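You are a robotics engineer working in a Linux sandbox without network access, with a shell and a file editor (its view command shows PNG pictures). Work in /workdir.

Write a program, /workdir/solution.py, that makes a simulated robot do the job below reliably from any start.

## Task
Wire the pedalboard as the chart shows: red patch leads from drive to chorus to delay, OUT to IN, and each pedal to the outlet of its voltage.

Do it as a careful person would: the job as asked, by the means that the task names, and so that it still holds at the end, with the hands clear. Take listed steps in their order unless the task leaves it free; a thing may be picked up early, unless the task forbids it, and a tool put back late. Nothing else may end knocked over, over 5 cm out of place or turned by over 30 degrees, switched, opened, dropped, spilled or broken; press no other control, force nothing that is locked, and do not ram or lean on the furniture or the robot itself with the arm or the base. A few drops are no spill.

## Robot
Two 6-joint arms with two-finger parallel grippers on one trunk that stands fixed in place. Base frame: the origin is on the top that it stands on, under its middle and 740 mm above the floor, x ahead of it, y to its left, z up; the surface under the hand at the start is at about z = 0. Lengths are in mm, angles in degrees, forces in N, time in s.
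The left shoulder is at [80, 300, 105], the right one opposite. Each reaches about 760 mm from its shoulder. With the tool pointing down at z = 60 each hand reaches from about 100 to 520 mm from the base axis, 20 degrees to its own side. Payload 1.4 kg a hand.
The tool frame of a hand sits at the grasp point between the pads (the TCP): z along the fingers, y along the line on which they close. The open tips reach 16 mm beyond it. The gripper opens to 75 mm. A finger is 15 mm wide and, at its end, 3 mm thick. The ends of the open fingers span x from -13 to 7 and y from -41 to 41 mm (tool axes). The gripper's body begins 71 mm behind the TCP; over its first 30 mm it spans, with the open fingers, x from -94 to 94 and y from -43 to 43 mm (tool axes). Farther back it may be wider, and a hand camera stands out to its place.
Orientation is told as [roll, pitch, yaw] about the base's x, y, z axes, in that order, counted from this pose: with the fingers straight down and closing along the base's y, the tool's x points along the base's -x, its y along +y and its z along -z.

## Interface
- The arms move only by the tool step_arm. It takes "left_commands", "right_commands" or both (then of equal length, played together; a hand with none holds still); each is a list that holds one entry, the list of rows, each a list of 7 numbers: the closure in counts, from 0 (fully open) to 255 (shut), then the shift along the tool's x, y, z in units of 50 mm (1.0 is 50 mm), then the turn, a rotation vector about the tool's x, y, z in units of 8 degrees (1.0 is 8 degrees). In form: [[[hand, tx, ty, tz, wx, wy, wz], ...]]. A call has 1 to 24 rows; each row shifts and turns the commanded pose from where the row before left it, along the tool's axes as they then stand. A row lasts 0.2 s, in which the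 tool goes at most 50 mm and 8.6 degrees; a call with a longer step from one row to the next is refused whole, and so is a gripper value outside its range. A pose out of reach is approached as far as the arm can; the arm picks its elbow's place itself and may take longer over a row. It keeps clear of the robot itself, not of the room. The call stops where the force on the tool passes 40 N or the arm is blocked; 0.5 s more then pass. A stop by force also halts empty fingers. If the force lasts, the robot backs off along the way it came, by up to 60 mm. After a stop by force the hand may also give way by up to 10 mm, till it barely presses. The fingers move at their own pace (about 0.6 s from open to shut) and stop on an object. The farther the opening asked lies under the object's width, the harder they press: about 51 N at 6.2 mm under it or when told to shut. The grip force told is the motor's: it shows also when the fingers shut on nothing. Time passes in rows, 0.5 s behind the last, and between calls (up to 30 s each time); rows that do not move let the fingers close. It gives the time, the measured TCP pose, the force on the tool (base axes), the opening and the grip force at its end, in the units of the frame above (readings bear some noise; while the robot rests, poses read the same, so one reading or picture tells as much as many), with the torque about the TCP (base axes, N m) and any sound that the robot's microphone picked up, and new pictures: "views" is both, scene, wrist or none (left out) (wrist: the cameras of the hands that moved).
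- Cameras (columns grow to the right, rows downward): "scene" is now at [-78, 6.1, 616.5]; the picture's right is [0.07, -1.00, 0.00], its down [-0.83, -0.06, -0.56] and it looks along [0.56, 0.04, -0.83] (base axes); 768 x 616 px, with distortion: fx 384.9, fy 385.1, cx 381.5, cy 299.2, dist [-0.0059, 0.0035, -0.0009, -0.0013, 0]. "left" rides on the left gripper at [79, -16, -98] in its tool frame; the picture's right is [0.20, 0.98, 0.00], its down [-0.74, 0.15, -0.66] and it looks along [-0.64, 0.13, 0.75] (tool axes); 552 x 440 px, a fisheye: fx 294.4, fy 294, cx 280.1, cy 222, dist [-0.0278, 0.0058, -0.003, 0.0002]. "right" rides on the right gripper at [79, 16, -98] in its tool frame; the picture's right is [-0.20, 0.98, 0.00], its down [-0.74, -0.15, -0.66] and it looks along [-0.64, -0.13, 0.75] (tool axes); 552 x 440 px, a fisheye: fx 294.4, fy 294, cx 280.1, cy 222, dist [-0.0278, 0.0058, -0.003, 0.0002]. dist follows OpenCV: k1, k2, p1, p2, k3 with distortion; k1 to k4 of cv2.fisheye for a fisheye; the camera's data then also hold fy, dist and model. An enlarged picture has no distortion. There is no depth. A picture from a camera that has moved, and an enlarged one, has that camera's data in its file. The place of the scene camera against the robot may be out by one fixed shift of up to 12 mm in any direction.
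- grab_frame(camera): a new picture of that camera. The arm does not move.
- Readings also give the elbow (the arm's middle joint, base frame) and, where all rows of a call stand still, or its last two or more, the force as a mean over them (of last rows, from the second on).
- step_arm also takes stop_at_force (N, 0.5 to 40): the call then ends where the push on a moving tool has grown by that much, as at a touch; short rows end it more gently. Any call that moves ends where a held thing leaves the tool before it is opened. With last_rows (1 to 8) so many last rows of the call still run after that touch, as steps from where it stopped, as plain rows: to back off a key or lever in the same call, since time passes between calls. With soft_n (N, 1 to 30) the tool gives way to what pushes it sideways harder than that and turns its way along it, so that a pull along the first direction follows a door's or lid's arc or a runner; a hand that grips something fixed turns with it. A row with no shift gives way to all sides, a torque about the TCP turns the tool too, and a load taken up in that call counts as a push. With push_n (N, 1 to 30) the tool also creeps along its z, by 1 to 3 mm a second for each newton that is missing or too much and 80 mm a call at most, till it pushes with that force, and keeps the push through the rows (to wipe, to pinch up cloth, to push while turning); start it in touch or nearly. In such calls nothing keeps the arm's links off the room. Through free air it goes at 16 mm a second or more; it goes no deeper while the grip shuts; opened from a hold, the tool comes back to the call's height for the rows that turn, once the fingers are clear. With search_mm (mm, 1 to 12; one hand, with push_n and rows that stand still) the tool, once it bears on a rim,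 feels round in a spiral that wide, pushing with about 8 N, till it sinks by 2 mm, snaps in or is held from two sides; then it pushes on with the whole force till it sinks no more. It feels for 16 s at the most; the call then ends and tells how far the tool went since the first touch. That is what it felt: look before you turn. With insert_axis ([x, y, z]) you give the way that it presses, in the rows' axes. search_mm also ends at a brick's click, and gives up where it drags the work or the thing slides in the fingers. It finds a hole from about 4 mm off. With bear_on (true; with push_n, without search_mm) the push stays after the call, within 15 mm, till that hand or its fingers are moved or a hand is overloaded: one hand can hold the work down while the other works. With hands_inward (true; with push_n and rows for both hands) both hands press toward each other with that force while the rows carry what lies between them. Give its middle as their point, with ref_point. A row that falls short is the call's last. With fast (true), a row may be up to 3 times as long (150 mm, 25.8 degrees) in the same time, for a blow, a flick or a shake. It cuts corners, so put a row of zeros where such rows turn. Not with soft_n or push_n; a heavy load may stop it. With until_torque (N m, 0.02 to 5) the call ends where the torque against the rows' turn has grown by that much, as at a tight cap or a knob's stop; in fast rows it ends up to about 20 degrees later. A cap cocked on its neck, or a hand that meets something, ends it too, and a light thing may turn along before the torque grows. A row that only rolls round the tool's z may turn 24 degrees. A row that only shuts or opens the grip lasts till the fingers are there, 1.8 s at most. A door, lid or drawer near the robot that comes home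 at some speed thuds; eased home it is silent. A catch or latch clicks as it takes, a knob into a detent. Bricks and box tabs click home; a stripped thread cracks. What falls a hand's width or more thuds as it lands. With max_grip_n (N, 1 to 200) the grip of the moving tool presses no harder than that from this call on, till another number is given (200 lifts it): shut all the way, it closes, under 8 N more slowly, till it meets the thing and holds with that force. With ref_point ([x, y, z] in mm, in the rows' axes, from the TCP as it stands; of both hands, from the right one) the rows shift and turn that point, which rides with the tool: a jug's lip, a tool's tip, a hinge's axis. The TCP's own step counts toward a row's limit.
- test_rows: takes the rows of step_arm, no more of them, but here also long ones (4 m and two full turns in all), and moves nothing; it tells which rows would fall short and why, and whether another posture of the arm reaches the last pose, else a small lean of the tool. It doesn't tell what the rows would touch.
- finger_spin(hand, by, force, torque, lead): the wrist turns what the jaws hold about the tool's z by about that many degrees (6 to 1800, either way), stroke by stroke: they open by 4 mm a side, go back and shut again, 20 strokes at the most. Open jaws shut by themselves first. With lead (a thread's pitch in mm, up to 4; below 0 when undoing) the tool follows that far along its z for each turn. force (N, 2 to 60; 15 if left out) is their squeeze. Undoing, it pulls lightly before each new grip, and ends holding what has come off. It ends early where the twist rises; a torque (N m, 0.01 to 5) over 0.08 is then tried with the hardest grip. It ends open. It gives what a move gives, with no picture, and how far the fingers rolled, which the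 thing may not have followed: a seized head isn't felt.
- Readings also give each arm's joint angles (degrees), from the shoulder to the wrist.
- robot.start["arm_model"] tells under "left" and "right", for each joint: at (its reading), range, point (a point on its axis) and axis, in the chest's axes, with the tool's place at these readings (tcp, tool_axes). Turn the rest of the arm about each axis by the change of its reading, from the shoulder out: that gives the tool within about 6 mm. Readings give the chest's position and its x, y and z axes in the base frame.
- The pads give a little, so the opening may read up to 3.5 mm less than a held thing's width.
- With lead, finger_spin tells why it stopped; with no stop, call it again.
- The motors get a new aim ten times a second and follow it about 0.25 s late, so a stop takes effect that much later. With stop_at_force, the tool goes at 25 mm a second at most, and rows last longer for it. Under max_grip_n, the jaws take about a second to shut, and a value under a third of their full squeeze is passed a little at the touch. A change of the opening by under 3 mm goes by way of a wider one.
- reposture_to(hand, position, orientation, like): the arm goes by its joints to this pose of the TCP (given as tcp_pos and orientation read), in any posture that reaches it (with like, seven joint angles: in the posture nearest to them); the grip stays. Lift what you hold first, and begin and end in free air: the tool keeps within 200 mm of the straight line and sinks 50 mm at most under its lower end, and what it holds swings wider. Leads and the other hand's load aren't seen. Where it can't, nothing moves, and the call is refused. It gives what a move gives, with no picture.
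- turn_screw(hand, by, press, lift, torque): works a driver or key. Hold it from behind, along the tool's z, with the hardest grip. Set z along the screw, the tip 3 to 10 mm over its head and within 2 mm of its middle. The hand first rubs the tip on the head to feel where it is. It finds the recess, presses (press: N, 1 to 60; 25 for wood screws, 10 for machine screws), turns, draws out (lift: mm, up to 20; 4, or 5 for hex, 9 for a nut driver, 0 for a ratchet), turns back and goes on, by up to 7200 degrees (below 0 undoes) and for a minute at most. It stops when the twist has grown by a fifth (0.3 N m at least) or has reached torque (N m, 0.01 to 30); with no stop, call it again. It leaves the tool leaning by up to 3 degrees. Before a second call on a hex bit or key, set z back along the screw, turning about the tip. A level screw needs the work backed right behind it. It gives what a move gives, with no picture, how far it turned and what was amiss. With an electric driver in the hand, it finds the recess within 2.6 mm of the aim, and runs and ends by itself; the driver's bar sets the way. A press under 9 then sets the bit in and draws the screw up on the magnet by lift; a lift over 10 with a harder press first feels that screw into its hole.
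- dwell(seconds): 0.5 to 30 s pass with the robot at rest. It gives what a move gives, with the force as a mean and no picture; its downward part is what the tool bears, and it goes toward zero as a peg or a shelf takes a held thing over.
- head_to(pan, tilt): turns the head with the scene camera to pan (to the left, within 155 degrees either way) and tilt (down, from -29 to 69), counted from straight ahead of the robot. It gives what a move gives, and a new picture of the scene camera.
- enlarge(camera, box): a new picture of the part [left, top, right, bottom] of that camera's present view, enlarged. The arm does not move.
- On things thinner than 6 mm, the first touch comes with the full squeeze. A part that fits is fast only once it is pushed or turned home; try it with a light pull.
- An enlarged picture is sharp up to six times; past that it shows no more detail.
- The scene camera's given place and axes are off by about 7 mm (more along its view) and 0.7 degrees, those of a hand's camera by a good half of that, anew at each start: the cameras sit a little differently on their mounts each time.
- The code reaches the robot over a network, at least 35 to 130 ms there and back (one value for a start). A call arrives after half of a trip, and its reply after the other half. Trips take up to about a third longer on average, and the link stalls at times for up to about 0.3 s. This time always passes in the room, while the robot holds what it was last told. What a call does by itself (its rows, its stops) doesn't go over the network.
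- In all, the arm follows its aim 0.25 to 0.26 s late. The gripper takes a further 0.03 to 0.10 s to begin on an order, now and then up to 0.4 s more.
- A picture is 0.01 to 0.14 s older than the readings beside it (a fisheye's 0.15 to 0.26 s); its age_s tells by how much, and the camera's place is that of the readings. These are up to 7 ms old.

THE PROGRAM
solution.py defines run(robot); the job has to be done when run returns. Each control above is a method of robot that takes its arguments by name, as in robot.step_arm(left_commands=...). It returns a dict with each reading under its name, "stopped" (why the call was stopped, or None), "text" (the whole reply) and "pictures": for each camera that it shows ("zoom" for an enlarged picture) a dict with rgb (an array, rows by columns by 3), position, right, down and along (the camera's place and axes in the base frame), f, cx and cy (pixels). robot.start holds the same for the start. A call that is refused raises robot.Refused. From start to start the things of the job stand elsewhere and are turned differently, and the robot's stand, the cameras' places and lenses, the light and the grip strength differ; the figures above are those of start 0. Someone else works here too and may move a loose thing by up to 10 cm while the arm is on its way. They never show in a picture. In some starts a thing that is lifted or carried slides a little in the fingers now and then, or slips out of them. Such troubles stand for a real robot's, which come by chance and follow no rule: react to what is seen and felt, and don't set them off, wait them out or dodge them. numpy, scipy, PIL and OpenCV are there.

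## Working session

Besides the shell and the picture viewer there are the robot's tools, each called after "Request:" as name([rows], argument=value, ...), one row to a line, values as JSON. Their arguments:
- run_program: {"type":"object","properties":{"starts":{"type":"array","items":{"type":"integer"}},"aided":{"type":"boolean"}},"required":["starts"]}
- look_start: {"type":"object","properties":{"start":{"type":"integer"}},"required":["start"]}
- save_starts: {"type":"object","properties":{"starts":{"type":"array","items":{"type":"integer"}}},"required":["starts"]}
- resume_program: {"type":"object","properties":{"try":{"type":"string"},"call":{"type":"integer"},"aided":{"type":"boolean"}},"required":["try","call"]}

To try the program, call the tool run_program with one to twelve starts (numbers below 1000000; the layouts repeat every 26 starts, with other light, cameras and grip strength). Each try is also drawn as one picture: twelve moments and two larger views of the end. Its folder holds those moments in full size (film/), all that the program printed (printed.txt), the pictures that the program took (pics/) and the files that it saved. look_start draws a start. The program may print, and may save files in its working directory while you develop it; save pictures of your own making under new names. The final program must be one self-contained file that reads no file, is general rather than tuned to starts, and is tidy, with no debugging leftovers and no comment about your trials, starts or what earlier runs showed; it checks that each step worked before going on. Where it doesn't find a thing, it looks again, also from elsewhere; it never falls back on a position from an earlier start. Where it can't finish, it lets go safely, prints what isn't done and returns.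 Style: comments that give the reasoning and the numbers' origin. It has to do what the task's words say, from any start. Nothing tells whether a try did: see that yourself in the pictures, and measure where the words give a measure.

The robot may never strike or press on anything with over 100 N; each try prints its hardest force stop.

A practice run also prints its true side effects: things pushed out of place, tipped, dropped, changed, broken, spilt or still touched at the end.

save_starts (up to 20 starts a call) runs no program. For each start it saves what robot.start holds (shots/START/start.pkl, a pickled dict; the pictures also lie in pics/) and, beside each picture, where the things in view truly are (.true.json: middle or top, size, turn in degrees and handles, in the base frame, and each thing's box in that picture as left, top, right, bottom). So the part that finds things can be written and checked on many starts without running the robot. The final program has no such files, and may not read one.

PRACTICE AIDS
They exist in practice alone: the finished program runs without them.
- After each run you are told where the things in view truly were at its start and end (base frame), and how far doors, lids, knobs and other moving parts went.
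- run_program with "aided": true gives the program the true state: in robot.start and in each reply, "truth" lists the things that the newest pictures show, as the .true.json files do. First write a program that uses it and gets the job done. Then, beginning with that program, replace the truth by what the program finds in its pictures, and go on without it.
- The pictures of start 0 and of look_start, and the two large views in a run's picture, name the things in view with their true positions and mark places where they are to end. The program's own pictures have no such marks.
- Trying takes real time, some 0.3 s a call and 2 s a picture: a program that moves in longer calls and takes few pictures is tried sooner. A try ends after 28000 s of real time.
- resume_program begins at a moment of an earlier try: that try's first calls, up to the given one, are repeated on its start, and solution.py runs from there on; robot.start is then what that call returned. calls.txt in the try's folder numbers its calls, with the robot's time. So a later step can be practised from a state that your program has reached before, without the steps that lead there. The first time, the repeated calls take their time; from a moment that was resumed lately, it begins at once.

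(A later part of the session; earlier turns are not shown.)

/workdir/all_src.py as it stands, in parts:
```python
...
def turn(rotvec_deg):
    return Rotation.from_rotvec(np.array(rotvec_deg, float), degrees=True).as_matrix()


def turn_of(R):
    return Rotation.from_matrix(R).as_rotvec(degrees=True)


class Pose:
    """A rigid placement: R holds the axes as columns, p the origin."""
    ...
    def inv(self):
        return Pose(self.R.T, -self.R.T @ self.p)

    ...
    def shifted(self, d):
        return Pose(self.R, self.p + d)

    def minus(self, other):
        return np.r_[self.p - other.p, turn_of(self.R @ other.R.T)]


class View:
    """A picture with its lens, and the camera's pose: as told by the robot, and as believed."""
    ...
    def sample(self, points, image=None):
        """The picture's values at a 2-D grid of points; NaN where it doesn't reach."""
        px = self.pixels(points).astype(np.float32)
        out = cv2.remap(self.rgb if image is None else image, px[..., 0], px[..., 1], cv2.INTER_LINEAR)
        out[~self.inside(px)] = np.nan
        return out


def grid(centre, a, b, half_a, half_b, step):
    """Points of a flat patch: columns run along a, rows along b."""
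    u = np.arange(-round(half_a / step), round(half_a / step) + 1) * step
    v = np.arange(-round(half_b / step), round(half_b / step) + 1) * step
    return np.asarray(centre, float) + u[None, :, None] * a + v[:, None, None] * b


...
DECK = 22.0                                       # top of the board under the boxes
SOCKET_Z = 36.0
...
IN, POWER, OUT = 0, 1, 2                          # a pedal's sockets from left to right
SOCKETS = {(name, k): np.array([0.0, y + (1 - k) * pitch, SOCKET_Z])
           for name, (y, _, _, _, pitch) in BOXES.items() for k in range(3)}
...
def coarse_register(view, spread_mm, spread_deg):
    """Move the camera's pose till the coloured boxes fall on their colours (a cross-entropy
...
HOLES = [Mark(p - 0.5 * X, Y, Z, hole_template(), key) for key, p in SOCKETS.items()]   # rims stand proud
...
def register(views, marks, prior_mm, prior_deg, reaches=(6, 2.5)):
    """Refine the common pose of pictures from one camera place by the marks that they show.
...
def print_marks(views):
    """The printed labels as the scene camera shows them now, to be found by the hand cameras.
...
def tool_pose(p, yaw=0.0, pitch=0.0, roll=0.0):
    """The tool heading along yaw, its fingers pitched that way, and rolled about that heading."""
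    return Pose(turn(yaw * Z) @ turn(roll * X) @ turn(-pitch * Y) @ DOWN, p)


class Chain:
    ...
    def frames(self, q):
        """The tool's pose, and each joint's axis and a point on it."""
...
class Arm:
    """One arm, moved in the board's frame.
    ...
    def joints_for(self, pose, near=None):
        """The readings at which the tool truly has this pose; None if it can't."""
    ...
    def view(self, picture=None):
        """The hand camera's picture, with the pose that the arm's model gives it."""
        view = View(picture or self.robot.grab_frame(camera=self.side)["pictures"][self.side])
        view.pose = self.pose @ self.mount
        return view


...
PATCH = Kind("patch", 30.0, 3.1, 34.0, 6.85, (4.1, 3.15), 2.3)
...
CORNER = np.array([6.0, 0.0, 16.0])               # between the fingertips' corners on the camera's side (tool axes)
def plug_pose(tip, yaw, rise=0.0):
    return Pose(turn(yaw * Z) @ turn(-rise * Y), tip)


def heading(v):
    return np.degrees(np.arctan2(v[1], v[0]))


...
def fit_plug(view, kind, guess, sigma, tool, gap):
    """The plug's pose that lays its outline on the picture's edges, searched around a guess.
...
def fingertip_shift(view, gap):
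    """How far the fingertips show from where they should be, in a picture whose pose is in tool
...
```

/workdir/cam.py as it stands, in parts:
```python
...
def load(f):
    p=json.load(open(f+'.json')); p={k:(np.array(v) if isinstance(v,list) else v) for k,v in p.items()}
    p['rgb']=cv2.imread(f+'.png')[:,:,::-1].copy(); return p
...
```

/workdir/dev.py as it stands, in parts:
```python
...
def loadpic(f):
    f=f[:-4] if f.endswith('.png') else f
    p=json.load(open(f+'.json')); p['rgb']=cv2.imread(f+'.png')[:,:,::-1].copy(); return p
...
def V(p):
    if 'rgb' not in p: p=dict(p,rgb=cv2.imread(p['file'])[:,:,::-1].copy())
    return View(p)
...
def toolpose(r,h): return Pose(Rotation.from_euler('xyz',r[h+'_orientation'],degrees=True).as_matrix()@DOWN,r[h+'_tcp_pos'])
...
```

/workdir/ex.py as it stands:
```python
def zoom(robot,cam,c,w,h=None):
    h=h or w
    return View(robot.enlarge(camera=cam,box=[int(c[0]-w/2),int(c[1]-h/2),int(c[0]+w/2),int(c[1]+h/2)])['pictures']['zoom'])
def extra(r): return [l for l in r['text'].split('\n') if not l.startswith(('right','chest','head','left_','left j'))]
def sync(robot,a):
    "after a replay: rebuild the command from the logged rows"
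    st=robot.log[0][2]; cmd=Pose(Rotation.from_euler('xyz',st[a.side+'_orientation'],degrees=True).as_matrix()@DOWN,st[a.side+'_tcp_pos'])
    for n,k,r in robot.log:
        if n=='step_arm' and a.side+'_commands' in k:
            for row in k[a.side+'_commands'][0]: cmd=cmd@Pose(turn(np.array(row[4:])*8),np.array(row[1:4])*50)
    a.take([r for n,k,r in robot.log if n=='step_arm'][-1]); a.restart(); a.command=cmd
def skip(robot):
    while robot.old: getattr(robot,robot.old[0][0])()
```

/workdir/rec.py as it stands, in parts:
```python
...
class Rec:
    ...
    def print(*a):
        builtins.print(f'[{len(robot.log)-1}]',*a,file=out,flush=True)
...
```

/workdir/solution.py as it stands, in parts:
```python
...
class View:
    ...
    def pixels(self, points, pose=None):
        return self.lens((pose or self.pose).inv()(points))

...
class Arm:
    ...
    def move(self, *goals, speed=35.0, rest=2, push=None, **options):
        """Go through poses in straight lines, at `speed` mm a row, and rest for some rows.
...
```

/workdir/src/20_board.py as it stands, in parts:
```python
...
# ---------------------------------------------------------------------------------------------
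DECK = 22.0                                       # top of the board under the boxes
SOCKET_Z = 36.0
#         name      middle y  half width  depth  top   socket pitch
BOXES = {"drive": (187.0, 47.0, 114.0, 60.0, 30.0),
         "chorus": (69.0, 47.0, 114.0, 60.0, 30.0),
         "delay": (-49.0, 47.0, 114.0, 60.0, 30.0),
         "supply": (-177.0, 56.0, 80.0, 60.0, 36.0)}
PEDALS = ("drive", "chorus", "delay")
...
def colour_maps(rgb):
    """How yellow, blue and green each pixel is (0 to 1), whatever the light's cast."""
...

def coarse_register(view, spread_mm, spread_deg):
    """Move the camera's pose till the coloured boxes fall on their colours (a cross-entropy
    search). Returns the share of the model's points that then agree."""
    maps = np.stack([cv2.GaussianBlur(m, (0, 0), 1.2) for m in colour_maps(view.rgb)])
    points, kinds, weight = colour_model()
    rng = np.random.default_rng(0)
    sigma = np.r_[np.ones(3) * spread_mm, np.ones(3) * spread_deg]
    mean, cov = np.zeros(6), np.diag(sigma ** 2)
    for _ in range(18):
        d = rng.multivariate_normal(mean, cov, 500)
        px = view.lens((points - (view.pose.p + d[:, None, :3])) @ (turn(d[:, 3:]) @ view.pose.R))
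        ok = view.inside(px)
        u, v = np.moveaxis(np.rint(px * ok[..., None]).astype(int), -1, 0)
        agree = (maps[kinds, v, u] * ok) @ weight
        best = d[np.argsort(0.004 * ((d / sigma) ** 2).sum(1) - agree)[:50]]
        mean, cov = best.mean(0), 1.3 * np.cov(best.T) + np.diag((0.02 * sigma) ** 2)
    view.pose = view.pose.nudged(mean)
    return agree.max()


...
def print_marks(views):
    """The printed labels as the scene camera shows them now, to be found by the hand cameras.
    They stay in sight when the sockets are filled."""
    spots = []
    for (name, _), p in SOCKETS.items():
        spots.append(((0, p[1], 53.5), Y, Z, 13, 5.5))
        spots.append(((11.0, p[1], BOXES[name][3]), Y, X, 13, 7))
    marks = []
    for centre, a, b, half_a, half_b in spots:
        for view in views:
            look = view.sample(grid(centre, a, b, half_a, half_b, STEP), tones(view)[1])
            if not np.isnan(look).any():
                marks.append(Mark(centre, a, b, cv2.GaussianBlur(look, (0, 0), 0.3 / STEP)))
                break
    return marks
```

```bash
cd /workdir && cat shots/0/pics/000_scene.true.json | head -c 1500; cat > t5.py <<'E'
from dev import *
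log=loadlog('011')
B=Pose(np.eye(3),[391,83,0])
pic=lambda i,c: V(log[i][2]['pictures'][c])
s=pic(0,'scene'); s.pose=B.inv()@s.told; coarse_register(s,10,.7)
zs=[pic(2,'zoom'),pic(3,'zoom')]
for z in zs: z.pose=s.pose
register(zs,HOLES,10,.5,(8,3)); marks=HOLES+print_marks(zs)
print('scene',zs[0].pose.minus(B.inv()@s.told))
M=toolpose(log[22][2],'left').inv()@pic(22,'left').told
z=pic(12,'zoom'); z.pose=M; mount=M.shifted(-fingertip_shift(z,34.1)); print(M.p,mount.p)
T=tool_pose([0,0,0],0,20); T=T.shifted(-T(CORNER)); held=T.inv()@plug_pose([47,0,6],0)
z=pic(23,'zoom'); z.pose=mount; held,_=fit_plug(z,PATCH,held,[4,.7,2,5,1],Pose(),12.7)
S=SOCKETS['delay',IN]
pose=None
for i in range(47,61):
    v=pic(i,'left'); v.pose=pose or B.inv()@v.told
    if pose is None: coarse_register(v,6,3)
    f=register([v],marks,5,2); pose=v.pose
    print(i,len(f),(v.pose@mount.inv()@held).minus(Pose(p=S)))
for i in (11,13):
    v=pic(i,'left'); v.pose=B.inv()@v.told; coarse_register(v,6,3); f=register([v],marks,5,2); print(i,len(f),(v.pose@mount.inv())(CORNER),(B.inv()@toolpose(log[i][2],'left'))(CORNER))
E
python t5.py
```

```text
{"time_s": 0.0, "things": [{"name": "red patch lead", "centre": [158.0, 316.0, 3.0], "corners": [[140.0, 367.0, 2.0], [115.0, 351.0, 2.0], [176.0, 248.0, 7.0], [210.0, 269.0, 7.0]], "top_z": 7.0, "box": [191, 342, 241, 383]}, {"name": "patch plug", "centre": [229.0, 239.0, 7.0], "size": [14.0, 14.0, 74.0], "yaw": -14.0, "tilt": 90, "foot_top_z": [0.0, 14.0], "box": [234, 326, 275, 345]}, {"name": "patch plug", "centre": [195.0, 218.0, 7.0], "size": [14.0, 14.0, 74.0], "yaw": -22.0, "tilt": 90, "foot_top_z": [0.0, 14.0], "box": [241, 343, 282, 363]}, {"name": "red patch lead", "centre": [331.0, 256.0, 3.0], "corners": [[344.0, 309.0, 2.0], [314.0, 309.0, 2.0],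 [310.0, 189.0, 7.0], [350.0, 188.0, 7.0]], "top_z": 7.0, "box": [228, 277, 296, 300]}, {"name": "patch plug", "centre": [349.0, 153.0, 7.0], "size": [14.0, 14.0, 74.0], "yaw": -47.0, "tilt": 90, "foot_top_z": [0.0, 14.0], "box": [295, 279, 333, 288]}, {"name": "patch plug", "centre": [309.0, 154.0, 7.0], "size": [14.0, 14.0, 74.0], "yaw": -55.0, "tilt": 90, "foot_top_z": [0.0, 14.0], "box": [291, 296, 330, 304]}, {"name": "black power lead", "centre": [218.0, -146.0, 2.0], "corners": [[218.0, -16.0, 5.0], [185.0, -255.0, 2.0], [216.0, -261.0, 2.0], [257.0, -22.0, 5.0]], "top_z": 5.0, "box": [398, 331, 542, 383]}, {"name": "black power plug", "centre": [221.0, 5.0, 6.0], "size": [11.0, 11.0, 46.0], "yaw": -1.0, "tilt": 90, "foot_top_z": [0.0, 11.0], "box": [373, 343, 399, 353]}, {"name": "black power plug", "centre": [261scene [-0.48 -1.6  -3.84 -1.04  0.24 -0.37]
[ 78.43 -15.79 -98.73] [  80.16  -14.66 -100.13]
47 21 [19.58  0.12  0.35  0.34  0.21 -0.43]
48 21 [25.06  0.17  0.49 -0.22 -0.46  0.05]
49 21 [24.95  0.25  0.4   0.1  -0.13 -0.08]
50 21 [24.87  0.15  0.41  0.31  0.08 -0.42]
51 21 [24.96 -0.    0.58  0.09 -0.16 -0.68]
52 21 [25.19 -0.24  0.98 -0.39 -0.79 -1.08]
53 22 [25.84 -0.53  2.18 -1.44 -2.42 -1.77]
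54 21 [25.84 -0.39  2.27 -1.55 -2.62 -1.59]
55 21 [25.8  -0.29  2.3  -1.71 -2.72 -1.4 ]
56 21 [25.79 -0.21  2.38 -1.82 -2.88 -1.27]
57 21 [25.78 -0.15  2.42 -1.84 -2.91 -1.15]
58 21 [25.76 -0.11  2.46 -1.86 -2.94 -1.09]
59 21 [25.53 -0.07  2.46 -1.9  -2.94 -1.07]
60 22 [21.59 -0.04  2.38 -1.84 -2.56 -1.21]
11 9 [-80.09  82.12  31.63] [-82.42  81.92  33.12]
13 5 [-83.65  83.86  -1.83] [-86.21  83.68  -0.37]
```

```bash
cd /workdir
ls -l --time-style=full-iso runs/011_start0/pics | tail -12 | cut -c24-; ls -l --time-style=full-iso runs/011_start0 | cut -c24-; python - <<'E'
import json,glob,numpy as np
np.set_printoptions(precision=0,suppress=True,linewidth=250)
for s in range(26):
    th={}
    T=json.load(open(f'/workdir/shots/{s}/pics/000_scene.true.json'))['things']
    b=[t for t in T if t['name']=='pedalboard'][0]; o=np.array(b['centre'][:2])-[67,0]
    print(s,o,' '.join(t['name'][0]+str((np.array(t['centre'][:2])-o).astype(int)).replace(' ',',').replace(',,',',').replace(',,',',').replace('[,','[') for t in T if 'plug' in t['name']))
E
```

```text
t    269 1970-01-01 00:00:00.000000000 +0000 074_left.json
t 313102 1970-01-01 00:00:00.000000000 +0000 074_left.png
t    271 1970-01-01 00:00:00.000000000 +0000 075_left.json
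t 310938 1970-01-01 00:00:00.000000000 +0000 075_left.png
t    270 1970-01-01 00:00:00.000000000 +0000 077_left.json
t 313760 1970-01-01 00:00:00.000000000 +0000 077_left.png
t    269 1970-01-01 00:00:00.000000000 +0000 078_left.json
t 298633 1970-01-01 00:00:00.000000000 +0000 078_left.png
t    269 1970-01-01 00:00:00.000000000 +0000 079_left.json
t 307335 1970-01-01 00:00:00.000000000 +0000 079_left.png
t    195 1970-01-01 00:00:00.000000000 +0000 081_zoom.json
t 319200 1970-01-01 00:00:00.000000000 +0000 081_zoom.png

t    1174 1970-01-01 00:00:00.000000000 +0000 calls.txt
t    4096 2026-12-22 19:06:08.969586606 +0000 film
t 1358733 1970-01-01 00:00:00.000000000 +0000 film.png
t  151986 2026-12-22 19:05:45.219967762 +0000 log.pkl
t    5896 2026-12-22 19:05:45.213585604 +0000 out.txt
t    4096 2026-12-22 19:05:44.901733135 +0000 pics
t       0 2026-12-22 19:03:09.460543085 +0000 printed.txt
t   33669 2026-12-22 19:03:09.062877620 +0000 solution.py
0 [391.  83.] p[-162,156] p[-196,135] p[-42,70] p[-82,71] b[-170,-78] b[-130,-84] b[-77,-72] b[-39,-60] b[206,-282] b[221,-319]
1 [396. -12.] p[-176,119] p[-215,112] p[-48,175] p[-88,182] b[-170,-61] b[-130,-63] b[-83,-36] b[-44,-40] b[24,-288] b[26,-328]
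2 [404.   3.] p[-141,136] p[-173,111] p[-49,154] p[-89,152] b[-178,-57] b[-139,-49] b[-90,-42] b[-56,-21] b[13,-351] b[11,-391]
3 [398.   8.] p[-123,206] p[-163,211] p[-133,97] p[-169,79] b[-171,-82] b[-132,-90] b[-69,-6] b[-29,-7] b[218,-250] b[202,-287]
4 [404.   3.] p[-176,114] p[-214,102] p[-39,204] p[-78,202] b[-94,75] b[-54,73] b[-77,-19] b[-40,-4] b[61,-345] b[53,-384]
5 [404.  53.] p[-167,74] p[-207,74] p[-46,124] p[-86,130] b[-186,-146] b[-149,-125] b[-74,-41] b[-34,-45] b[45,-315] b[21,-349]
6 [396. 105.] p[-182,149] p[-217,167] p[-56,211] p[-95,203] b[-96,111] b[-57,103] b[-85,-63] b[-46,-55] b[124,-321] b[147,-354]
7 [404. 103.] p[-171,84] p[-211,85] p[-62,96] p[-98,79] b[-221,-13] b[-183,0] b[-104,-64] b[-71,-86] b[199,-266] b[184,-302]
8 [349. 204.] p[-145,42] p[-182,26] p[-48,63] p[-87,58] b[-210,-108] b[-177,-92] b[-80,-141] b[-43,-148] b[124,-352] b[113,-392]
9 [348.  71.] p[-114,105] p[-153,110] p[-36,106] p[-76,103] b[-172,-66] b[-133,-57] b[-84,-50] b[-50,-30] b[-24,-289] b[-41,-327]
10 [346.  60.] p[-121,217] p[-160,214] p[-35,169] p[-75,162] b[-156,-86] b[-116,-93] b[-134,24] b[-99,45] b[89,-325] b[102,-363]
11 [396.  -3.] p[-208,138] p[-234,153] p[-104,108] p[-137,107] b[-186,-43] b[-143,-46] b[-99,-19] b[-60,-25] b[209,-248] b[232,-281]
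12 [404.  53.] p[-161,147] p[-200,154] p[-43,157] p[-81,151] b[-173,-87] b[-130,-69] b[-136,49] b[-95,36] b[85,-330] b[107,-363]
13 [396.  43.] p[-177,66] p[-215,79] p[-56,156] p[-95,165] b[-125,76] b[-87,62] b[-120,-116] b[-79,-118] b[102,-287] b[105,-327]
14 [395.  10.] p[-215,41] p[-253,54] p[-63,156] p[-99,139] b[-181,-95] b[-142,-101] b[-112,22] b[-74,33] b[12,-361] b[12,-402]
15 [404.   3.] p[-123,73] p[-163,72] p[-42,153] p[-81,162] b[-188,-20] b[-151,-6] b[-101,-120] b[-65,-102] b[185,-290] b[206,-324]
16 [395. -11.] p[-161,126] p[-194,104] p[-44,190] p[-84,197] b[-175,24] b[-137,33] b[-83,52] b[-44,64] b[44,-318] b[22,-352]
17 [342.  50.] p[-133,144] p[-173,144] p[-46,137] p[-84,125] b[-179,-39] b[-141,-24] b[-103,28] b[-63,25] b[174,-306] b[172,-346]
18 [399. 127.] p[-173,112] p[-208,93] p[-66,84] p[-103,100] b[-216,-5] b[-181,14] b[-111,-73] b[-73,-79] b[175,-316] b[162,-353]
19 [346. -24.] p[-99,235] p[-139,237] p[-132,73] p[-172,69] b[-170,-25] b[-133,-12] b[-73,77] b[-40,54] b[146,-349] b[124,-382]
20 [394.  -2.] p[-125,227] p[-165,227] p[-71,101] p[-108,86] b[-165,-43] b[-123,-46] b[-90,-20] b[-51,-31] b[61,-294] b[75,-332]
21 [399.  -7.] p[-164,181] p[-196,157] p[-45,180] p[-84,171] b[-191,26] b[-151,18] b[-80,-14] b[-40,-15] b[84,-349] b[109,-380]
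22 [393. 143.] p[-122,150] p[-158,132] p[-33,154] p[-73,156] b[-203,3] b[-165,17] b[-95,51] b[-57,64] b[207,-288] b[192,-325]
23 [390.  74.] p[-161,99] p[-197,82] p[-44,67] p[-82,79] b[-162,-72] b[-123,-80] b[-83,-77] b[-44,-69] b[62,-284] b[74,-323]
24 [393.  60.] p[-139,158] p[-178,169] p[-55,117] p[-95,118] b[-73,40] b[-33,32] b[-117,-42] b[-79,-64] b[169,-287] b[157,-331]
25 [393.  -6.] p[-156,132] p[-195,139] p[-46,219] p[-85,208] b[-104,119] b[-65,127] b[-72,-7] b[-32,-7] b[7,-306] b[10,-346]
```

```bash
cd /workdir && python - <<'E'
s=open('src/20_board.py').read()
s=s.replace('DECK = 22.0 ','DECK = 25.0 ').replace('SOCKET_Z = 36.0','SOCKET_Z = 39.0').replace('114.0, 60.0,','114.0, 63.0,').replace('80.0, 60.0, 36.0','80.0, 63.0, 36.0').replace('(0, p[1], 53.5)','(0, p[1], SOCKET_Z + 17.5)')
s=s.replace('''def coarse_register(''','''def find_board(view):
    """The board's frame in the frame of the view's pose, to about 10 mm: the place on the table
    where a yellow, a blue and a green box stand side by side. None if there is none."""
    step, best = 4.0, (0.5, None)
    for yaw in range(-30, 31, 6):
        axes = turn(yaw * Z)
        plane = grid([450, 0, BOXES["drive"][3]], axes[:, 1], axes[:, 0], 640, 280, step)
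        maps = colour_maps(np.nan_to_num(view.sample(plane)))
        fits = []
        for name, colour in zip(PEDALS, maps):    # a box of that colour, with less of it all round
            y, half, depth = np.array(BOXES[name][:3]) / step
            inner = cv2.blur(colour, (int(2 * half), int(depth)))
            outer = cv2.blur(colour, (int(2 * half) + 10, int(depth) + 10))
            fits.append(np.roll(2 * inner - outer, (-round(depth / 2 - 4), -round(y)), (0, 1)).clip(0))
        score = np.prod(fits, 0) ** (1 / 3)
        at = np.unravel_index(score.argmax(), score.shape)
        if score[at] > best[0]:
            best = score[at], Pose(axes, plane[at] * [1, 1, 0])
    return best[1]


def coarse_register(''')
open('src/20_board.py','w').write(s)
E
cat > t6.py <<'E'
from dev import *
import time
for n in range(29):
    v=View(loadpic(f'shots/{n}/pics/000_scene'))
    T=json.load(open(f'shots/{n}/pics/000_scene.true.json'))['things']
    b=[t for t in T if t['name']=='pedalboard'][0]; o=np.array(b['centre'][:2])-[67,0]
    t=time.time(); B=find_board(v)
    if B is None: print(n,None); continue
    v.pose=B.inv()@v.told; a=coarse_register(v,12,.8); seen=v.told@v.pose.inv()
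    print(n,B.p[:2]-o,round(heading(B.R[:,0])),round(a,2),seen.p-np.r_[o,0],turn_of(seen.R),round(time.time()-t,2))
E
python t6.py
```

```text
0 [-5. 17.] 0 0.73 [ 3.72 16.48  4.  ] [ 0.22 -0.31 -0.54] 0.2
1 [14.  0.] 0 0.59 [ 7.55  0.09 -8.36] [-0.54  0.45  0.73] 0.17
2 [-14. -15.] 0 0.66 [ -4.19 -12.16   2.62] [ 0.3  -0.08 -0.46] 0.16
3 [20.  0.] 0 0.64 [-4.07 -0.81  3.2 ] [ 0.46  0.64 -0.67] 0.16
4 [ 34. -19.] 0 0.67 [  6.27 -16.94   5.73] [ 0.51  0.33 -0.44] 0.16
5 [-26. -17.] 0 0.73 [-12.14 -16.06  -0.52] [-0.3  -0.29  0.23] 0.16
6 [-18.  -9.] 0 0.62 [-1.23 -7.09 -4.22] [-0.1  -0.18 -0.18] 0.16
7 [-14.   5.] 0 0.7 [-3.25  4.25  7.35] [ 0.16 -0.43 -0.2 ] 0.17
8 [21.  4.] 0 0.57 [ 17.45  10.13 -12.43] [ 0.15  0.59 -0.33] 0.16
9 [14. 13.] 0 0.68 [21.53 12.19  9.82] [ 0.19 -0.5  -0.2 ] 0.16
10 [24. -8.] 0 0.52 [ 9.71 -4.44 -5.3 ] [0.13 0.58 0.18] 0.17
11 [26. -5.] 0 0.57 [ 6.87 -5.75  1.5 ] [-0.31  0.34  0.49] 0.16
12 [14. -5.] 0 0.65 [ 5.    0.15 -9.48] [ 0.23  0.53 -0.01] 0.17
13 [ 22. -11.] 0 0.63 [10.33 -7.16 -8.66] [ 0.27  0.22 -0.6 ] 0.17
14 [23.  2.] 0 0.61 [-0.01  3.26  4.58] [ 0.42  0.46 -0.36] 0.17
15 [38.  1.] 0 0.61 [13.54 -0.07  4.84] [-0.17  0.61  0.23] 0.16
16 [-5.  7.] 0 0.69 [ 0.34  5.21 11.32] [-0.69 -0.44  0.84] 0.16
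17 [32.  2.] 0 0.66 [ 3.61  2.26 11.11] [-0.05  0.52  0.48] 0.17
18 [-9. 13.] 0 0.61 [ 3.06 14.24  3.08] [ 0.23 -0.33 -0.46] 0.17
19 [16.  8.] 0 0.66 [-0.04  9.63 -5.65] [ 0.13  0.52 -0.15] 0.17
20 [ 40. -10.] 0 0.7 [18.02 -9.2   1.68] [ 0.25  0.18 -0.37] 0.17
21 [-1.  7.] 0 0.69 [14.29  7.    2.56] [-0.17 -0.33  0.34] 0.17
22 [-15.  -7.] 0 0.67 [-4.45 -4.02  2.37] [ 0.01 -0.13 -0.08] 0.17
23 [-16.  -6.] 0 0.71 [ 0.9  -1.54 -5.75] [ 0.13 -0.18 -0.37] 0.17
24 [-23.   0.] 0 0.7 [-2.34  4.74 -7.79] [ 0.21 -0.29 -0.44] 0.17
25 [33.  2.] 0 0.63 [15.15  1.3  -1.08] [-0.09  0.27  0.08] 0.16
26 [-17.   1.] 0 0.7 [-8.71  3.74  7.76] [ 0.3  -0.16 -0.34] 0.16
27 [-10. -12.] 0 0.7 [  2.54 -11.72   4.54] [-0.25 -0.43  0.19] 0.16
28 [14. 13.] 0 0.66 [-5.63 14.09 -2.1 ] [ 0.53  0.39 -0.3 ] 0.17
```

```bash
cd /workdir && cat > t7.py <<'E'
from dev import *
st=pickle.load(open('shots/0/start.pkl','rb'))
a=Arm(type('R',(),{'start':st}),'left',Pose())
for p,yaw,pitch in (([300,330,270],7,40),([260,330,260],8,30),([330,335,280],7,45),([250,335,230],10,20)):
    q=a.joints_for(tool_pose(p,yaw,pitch)); print(p,q, a.chain.frames(q)[2].round().tolist())
print({k:v for k,v in st.items() if k not in('pictures','arm_model','text')}.keys())
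for n in range(26):
    s=pickle.load(open(f'shots/{n}/start.pkl','rb')); print(s['head pan, tilt'],s['pictures']['scene']['position'],end='; ')
E
python t7.py
```

```text
[300, 330, 270] [ -7.26 -24.75  95.48  69.27  89.83  -0.2 ] [[60.0, 300.0, 64.0], [80.0, 302.0, 105.0], [-30.0, 288.0, 345.0], [180.0, 315.0, 482.0], [257.0, 325.0, 451.0], [250.0, 324.0, 399.0]]
[260, 330, 260] [ -8.77 -23.97  92.99  80.98  89.61  -0.67] [[60.0, 300.0, 64.0], [80.0, 303.0, 105.0], [-26.0, 286.0, 346.0], [179.0, 318.0, 490.0], [249.0, 329.0, 446.0], [233.0, 326.0, 395.0]]
[330, 335, 280] [ -7.64 -22.61  94.76  62.85  89.54  -0.45] [[60.0, 300.0, 64.0], [80.0, 302.0, 105.0], [-21.0, 289.0, 349.0], [192.0, 317.0, 481.0], [272.0, 328.0, 457.0], [269.0, 328.0, 404.0]]
[250, 335, 230] [-10.56 -20.12  96.04  84.09  89.81  -0.52] [[60.0, 300.0, 64.0], [80.0, 303.0, 105.0], [-9.0, 287.0, 353.0], [210.0, 328.0, 471.0], [271.0, 339.0, 415.0], [247.0, 334.0, 368.0]]
dict_keys(['stopped', 't', 'left_tcp_pos', 'left_orientation', 'left_force', 'left_torque', 'left_finger_gap', 'left_finger_force', 'left_joint angles', 'left_elbow', 'right_tcp_pos', 'right_orientation', 'right_force', 'right_torque', 'right_finger_gap', 'right_finger_force', 'right_joint angles', 'right_elbow', 'chest position', 'chest axes', 'head pan, tilt'])
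[4.2, 56.1] [-78.    6.1 616.5]; [-2.9, 57.9] [-80.4  -4.  613.9]; [-9.6, 50.7] [-72.1 -14.8 624.5]; [-6.8, 47.4] [-67.7 -11.  629.8]; [-2.8, 59.4] [-82.5  -3.7 611.9]; [-1.3, 54.7] [-75.9  -2.  618.6]; [6.0, 56.4] [-78.7   8.5 616. ]; [6.8, 56.0] [-78.3   9.8 616.6]; [21.3, 53.0] [-79.6  31.4 621.1]; [-7.6, 65.5] [-92.2  -9.1 604.1]; [5.5, 49.5] [-69.9   8.6 626.4]; [-2.6, 56.7] [-78.7  -3.6 615.7]; [-4.6, 54.3] [-75.7  -6.8 619.1]; [-0.8, 55.7] [-77.3  -1.2 617.1]; [-10.0, 51.4] [-73.1 -15.3 623.5]; [1.1, 49.1] [-69.    1.9 627.1]; [-2.4, 56.9] [-78.9  -3.3 615.4]; [-0.8, 57.3] [-79.4  -1.1 614.8]; [5.7, 61.9] [-86.3   7.4 608.6]; [0.9, 58.4] [-81.1   1.2 613.2]; [-3.0, 51.2] [-71.6  -4.7 623.9]; [-7.6, 60.3] [-84.4 -10.1 610.6]; [8.9, 48.3] [-69.2  14.2 628.3]; [2.9, 56.1] [-77.9   4.2 616.5]; [6.6, 57.9] [-80.8   9.1 613.9]; [0.1, 56.9] [-78.8   0.2 615.4]; 
```

```bash
cd /workdir && cat > e.py <<'E'
def park(a):
    s=1 if a.side=='left' else -1
    a.move(a.base@tool_pose([310,330*s,260],7*s,35),speed=48,rest=0)
def run(robot):
    arms={h:Arm(robot,h,Pose()) for h in ('left','right')}
    for a in arms.values(): park(a)
    s=View(robot.head_to(pan=0,tilt=56)['pictures']['scene'])
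    B=find_board(s); s.pose=B.inv()@s.told; print('coarse',coarse_register(s,12,.8))
    zs=[zoom(robot,'scene',s.pixels(np.array([x,y,0.])),256,205) for x,y in ((-130,130),(-130,-280),(110,-370))]
    for z in zs: z.pose=s.pose
    print('holes',len(register(zs[:2],HOLES,10,.5,(8,3))))
    s.pose=zs[0].pose
    marks=HOLES+print_marks(zs[:2])
    seen=s.told@s.pose.inv(); B=Pose(turn(heading(seen.R[:,0])*Z),seen.p*[1,1,0]); print('B',B.p,heading(B.R[:,0]))
    for a,g in ((arms['left'],tool_pose([-70,100,100],0,20)),(arms['right'],tool_pose([-70,-150,100],0,20))):
        a.base=B.inv(); a.opening=34
        a.move(g,speed=48,rest=4,look=True)
        v=a.view(a.reply['pictures'][a.side]); p=v.pose; a.mount=a.read.inv()@v.told
        c=coarse_register(v,15,3); f=register([v],marks,5,2)
        z=zoom(robot,a.side,(277,180),120); z.pose=a.mount
        print(a.side,round(c,2),len(f),v.pose.minus(p),'tips',fingertip_shift(z,a.gap),a.mount.p)
E
cat src/*.py ex.py e.py rec.py > solution.py
```

```text
(no output)
```

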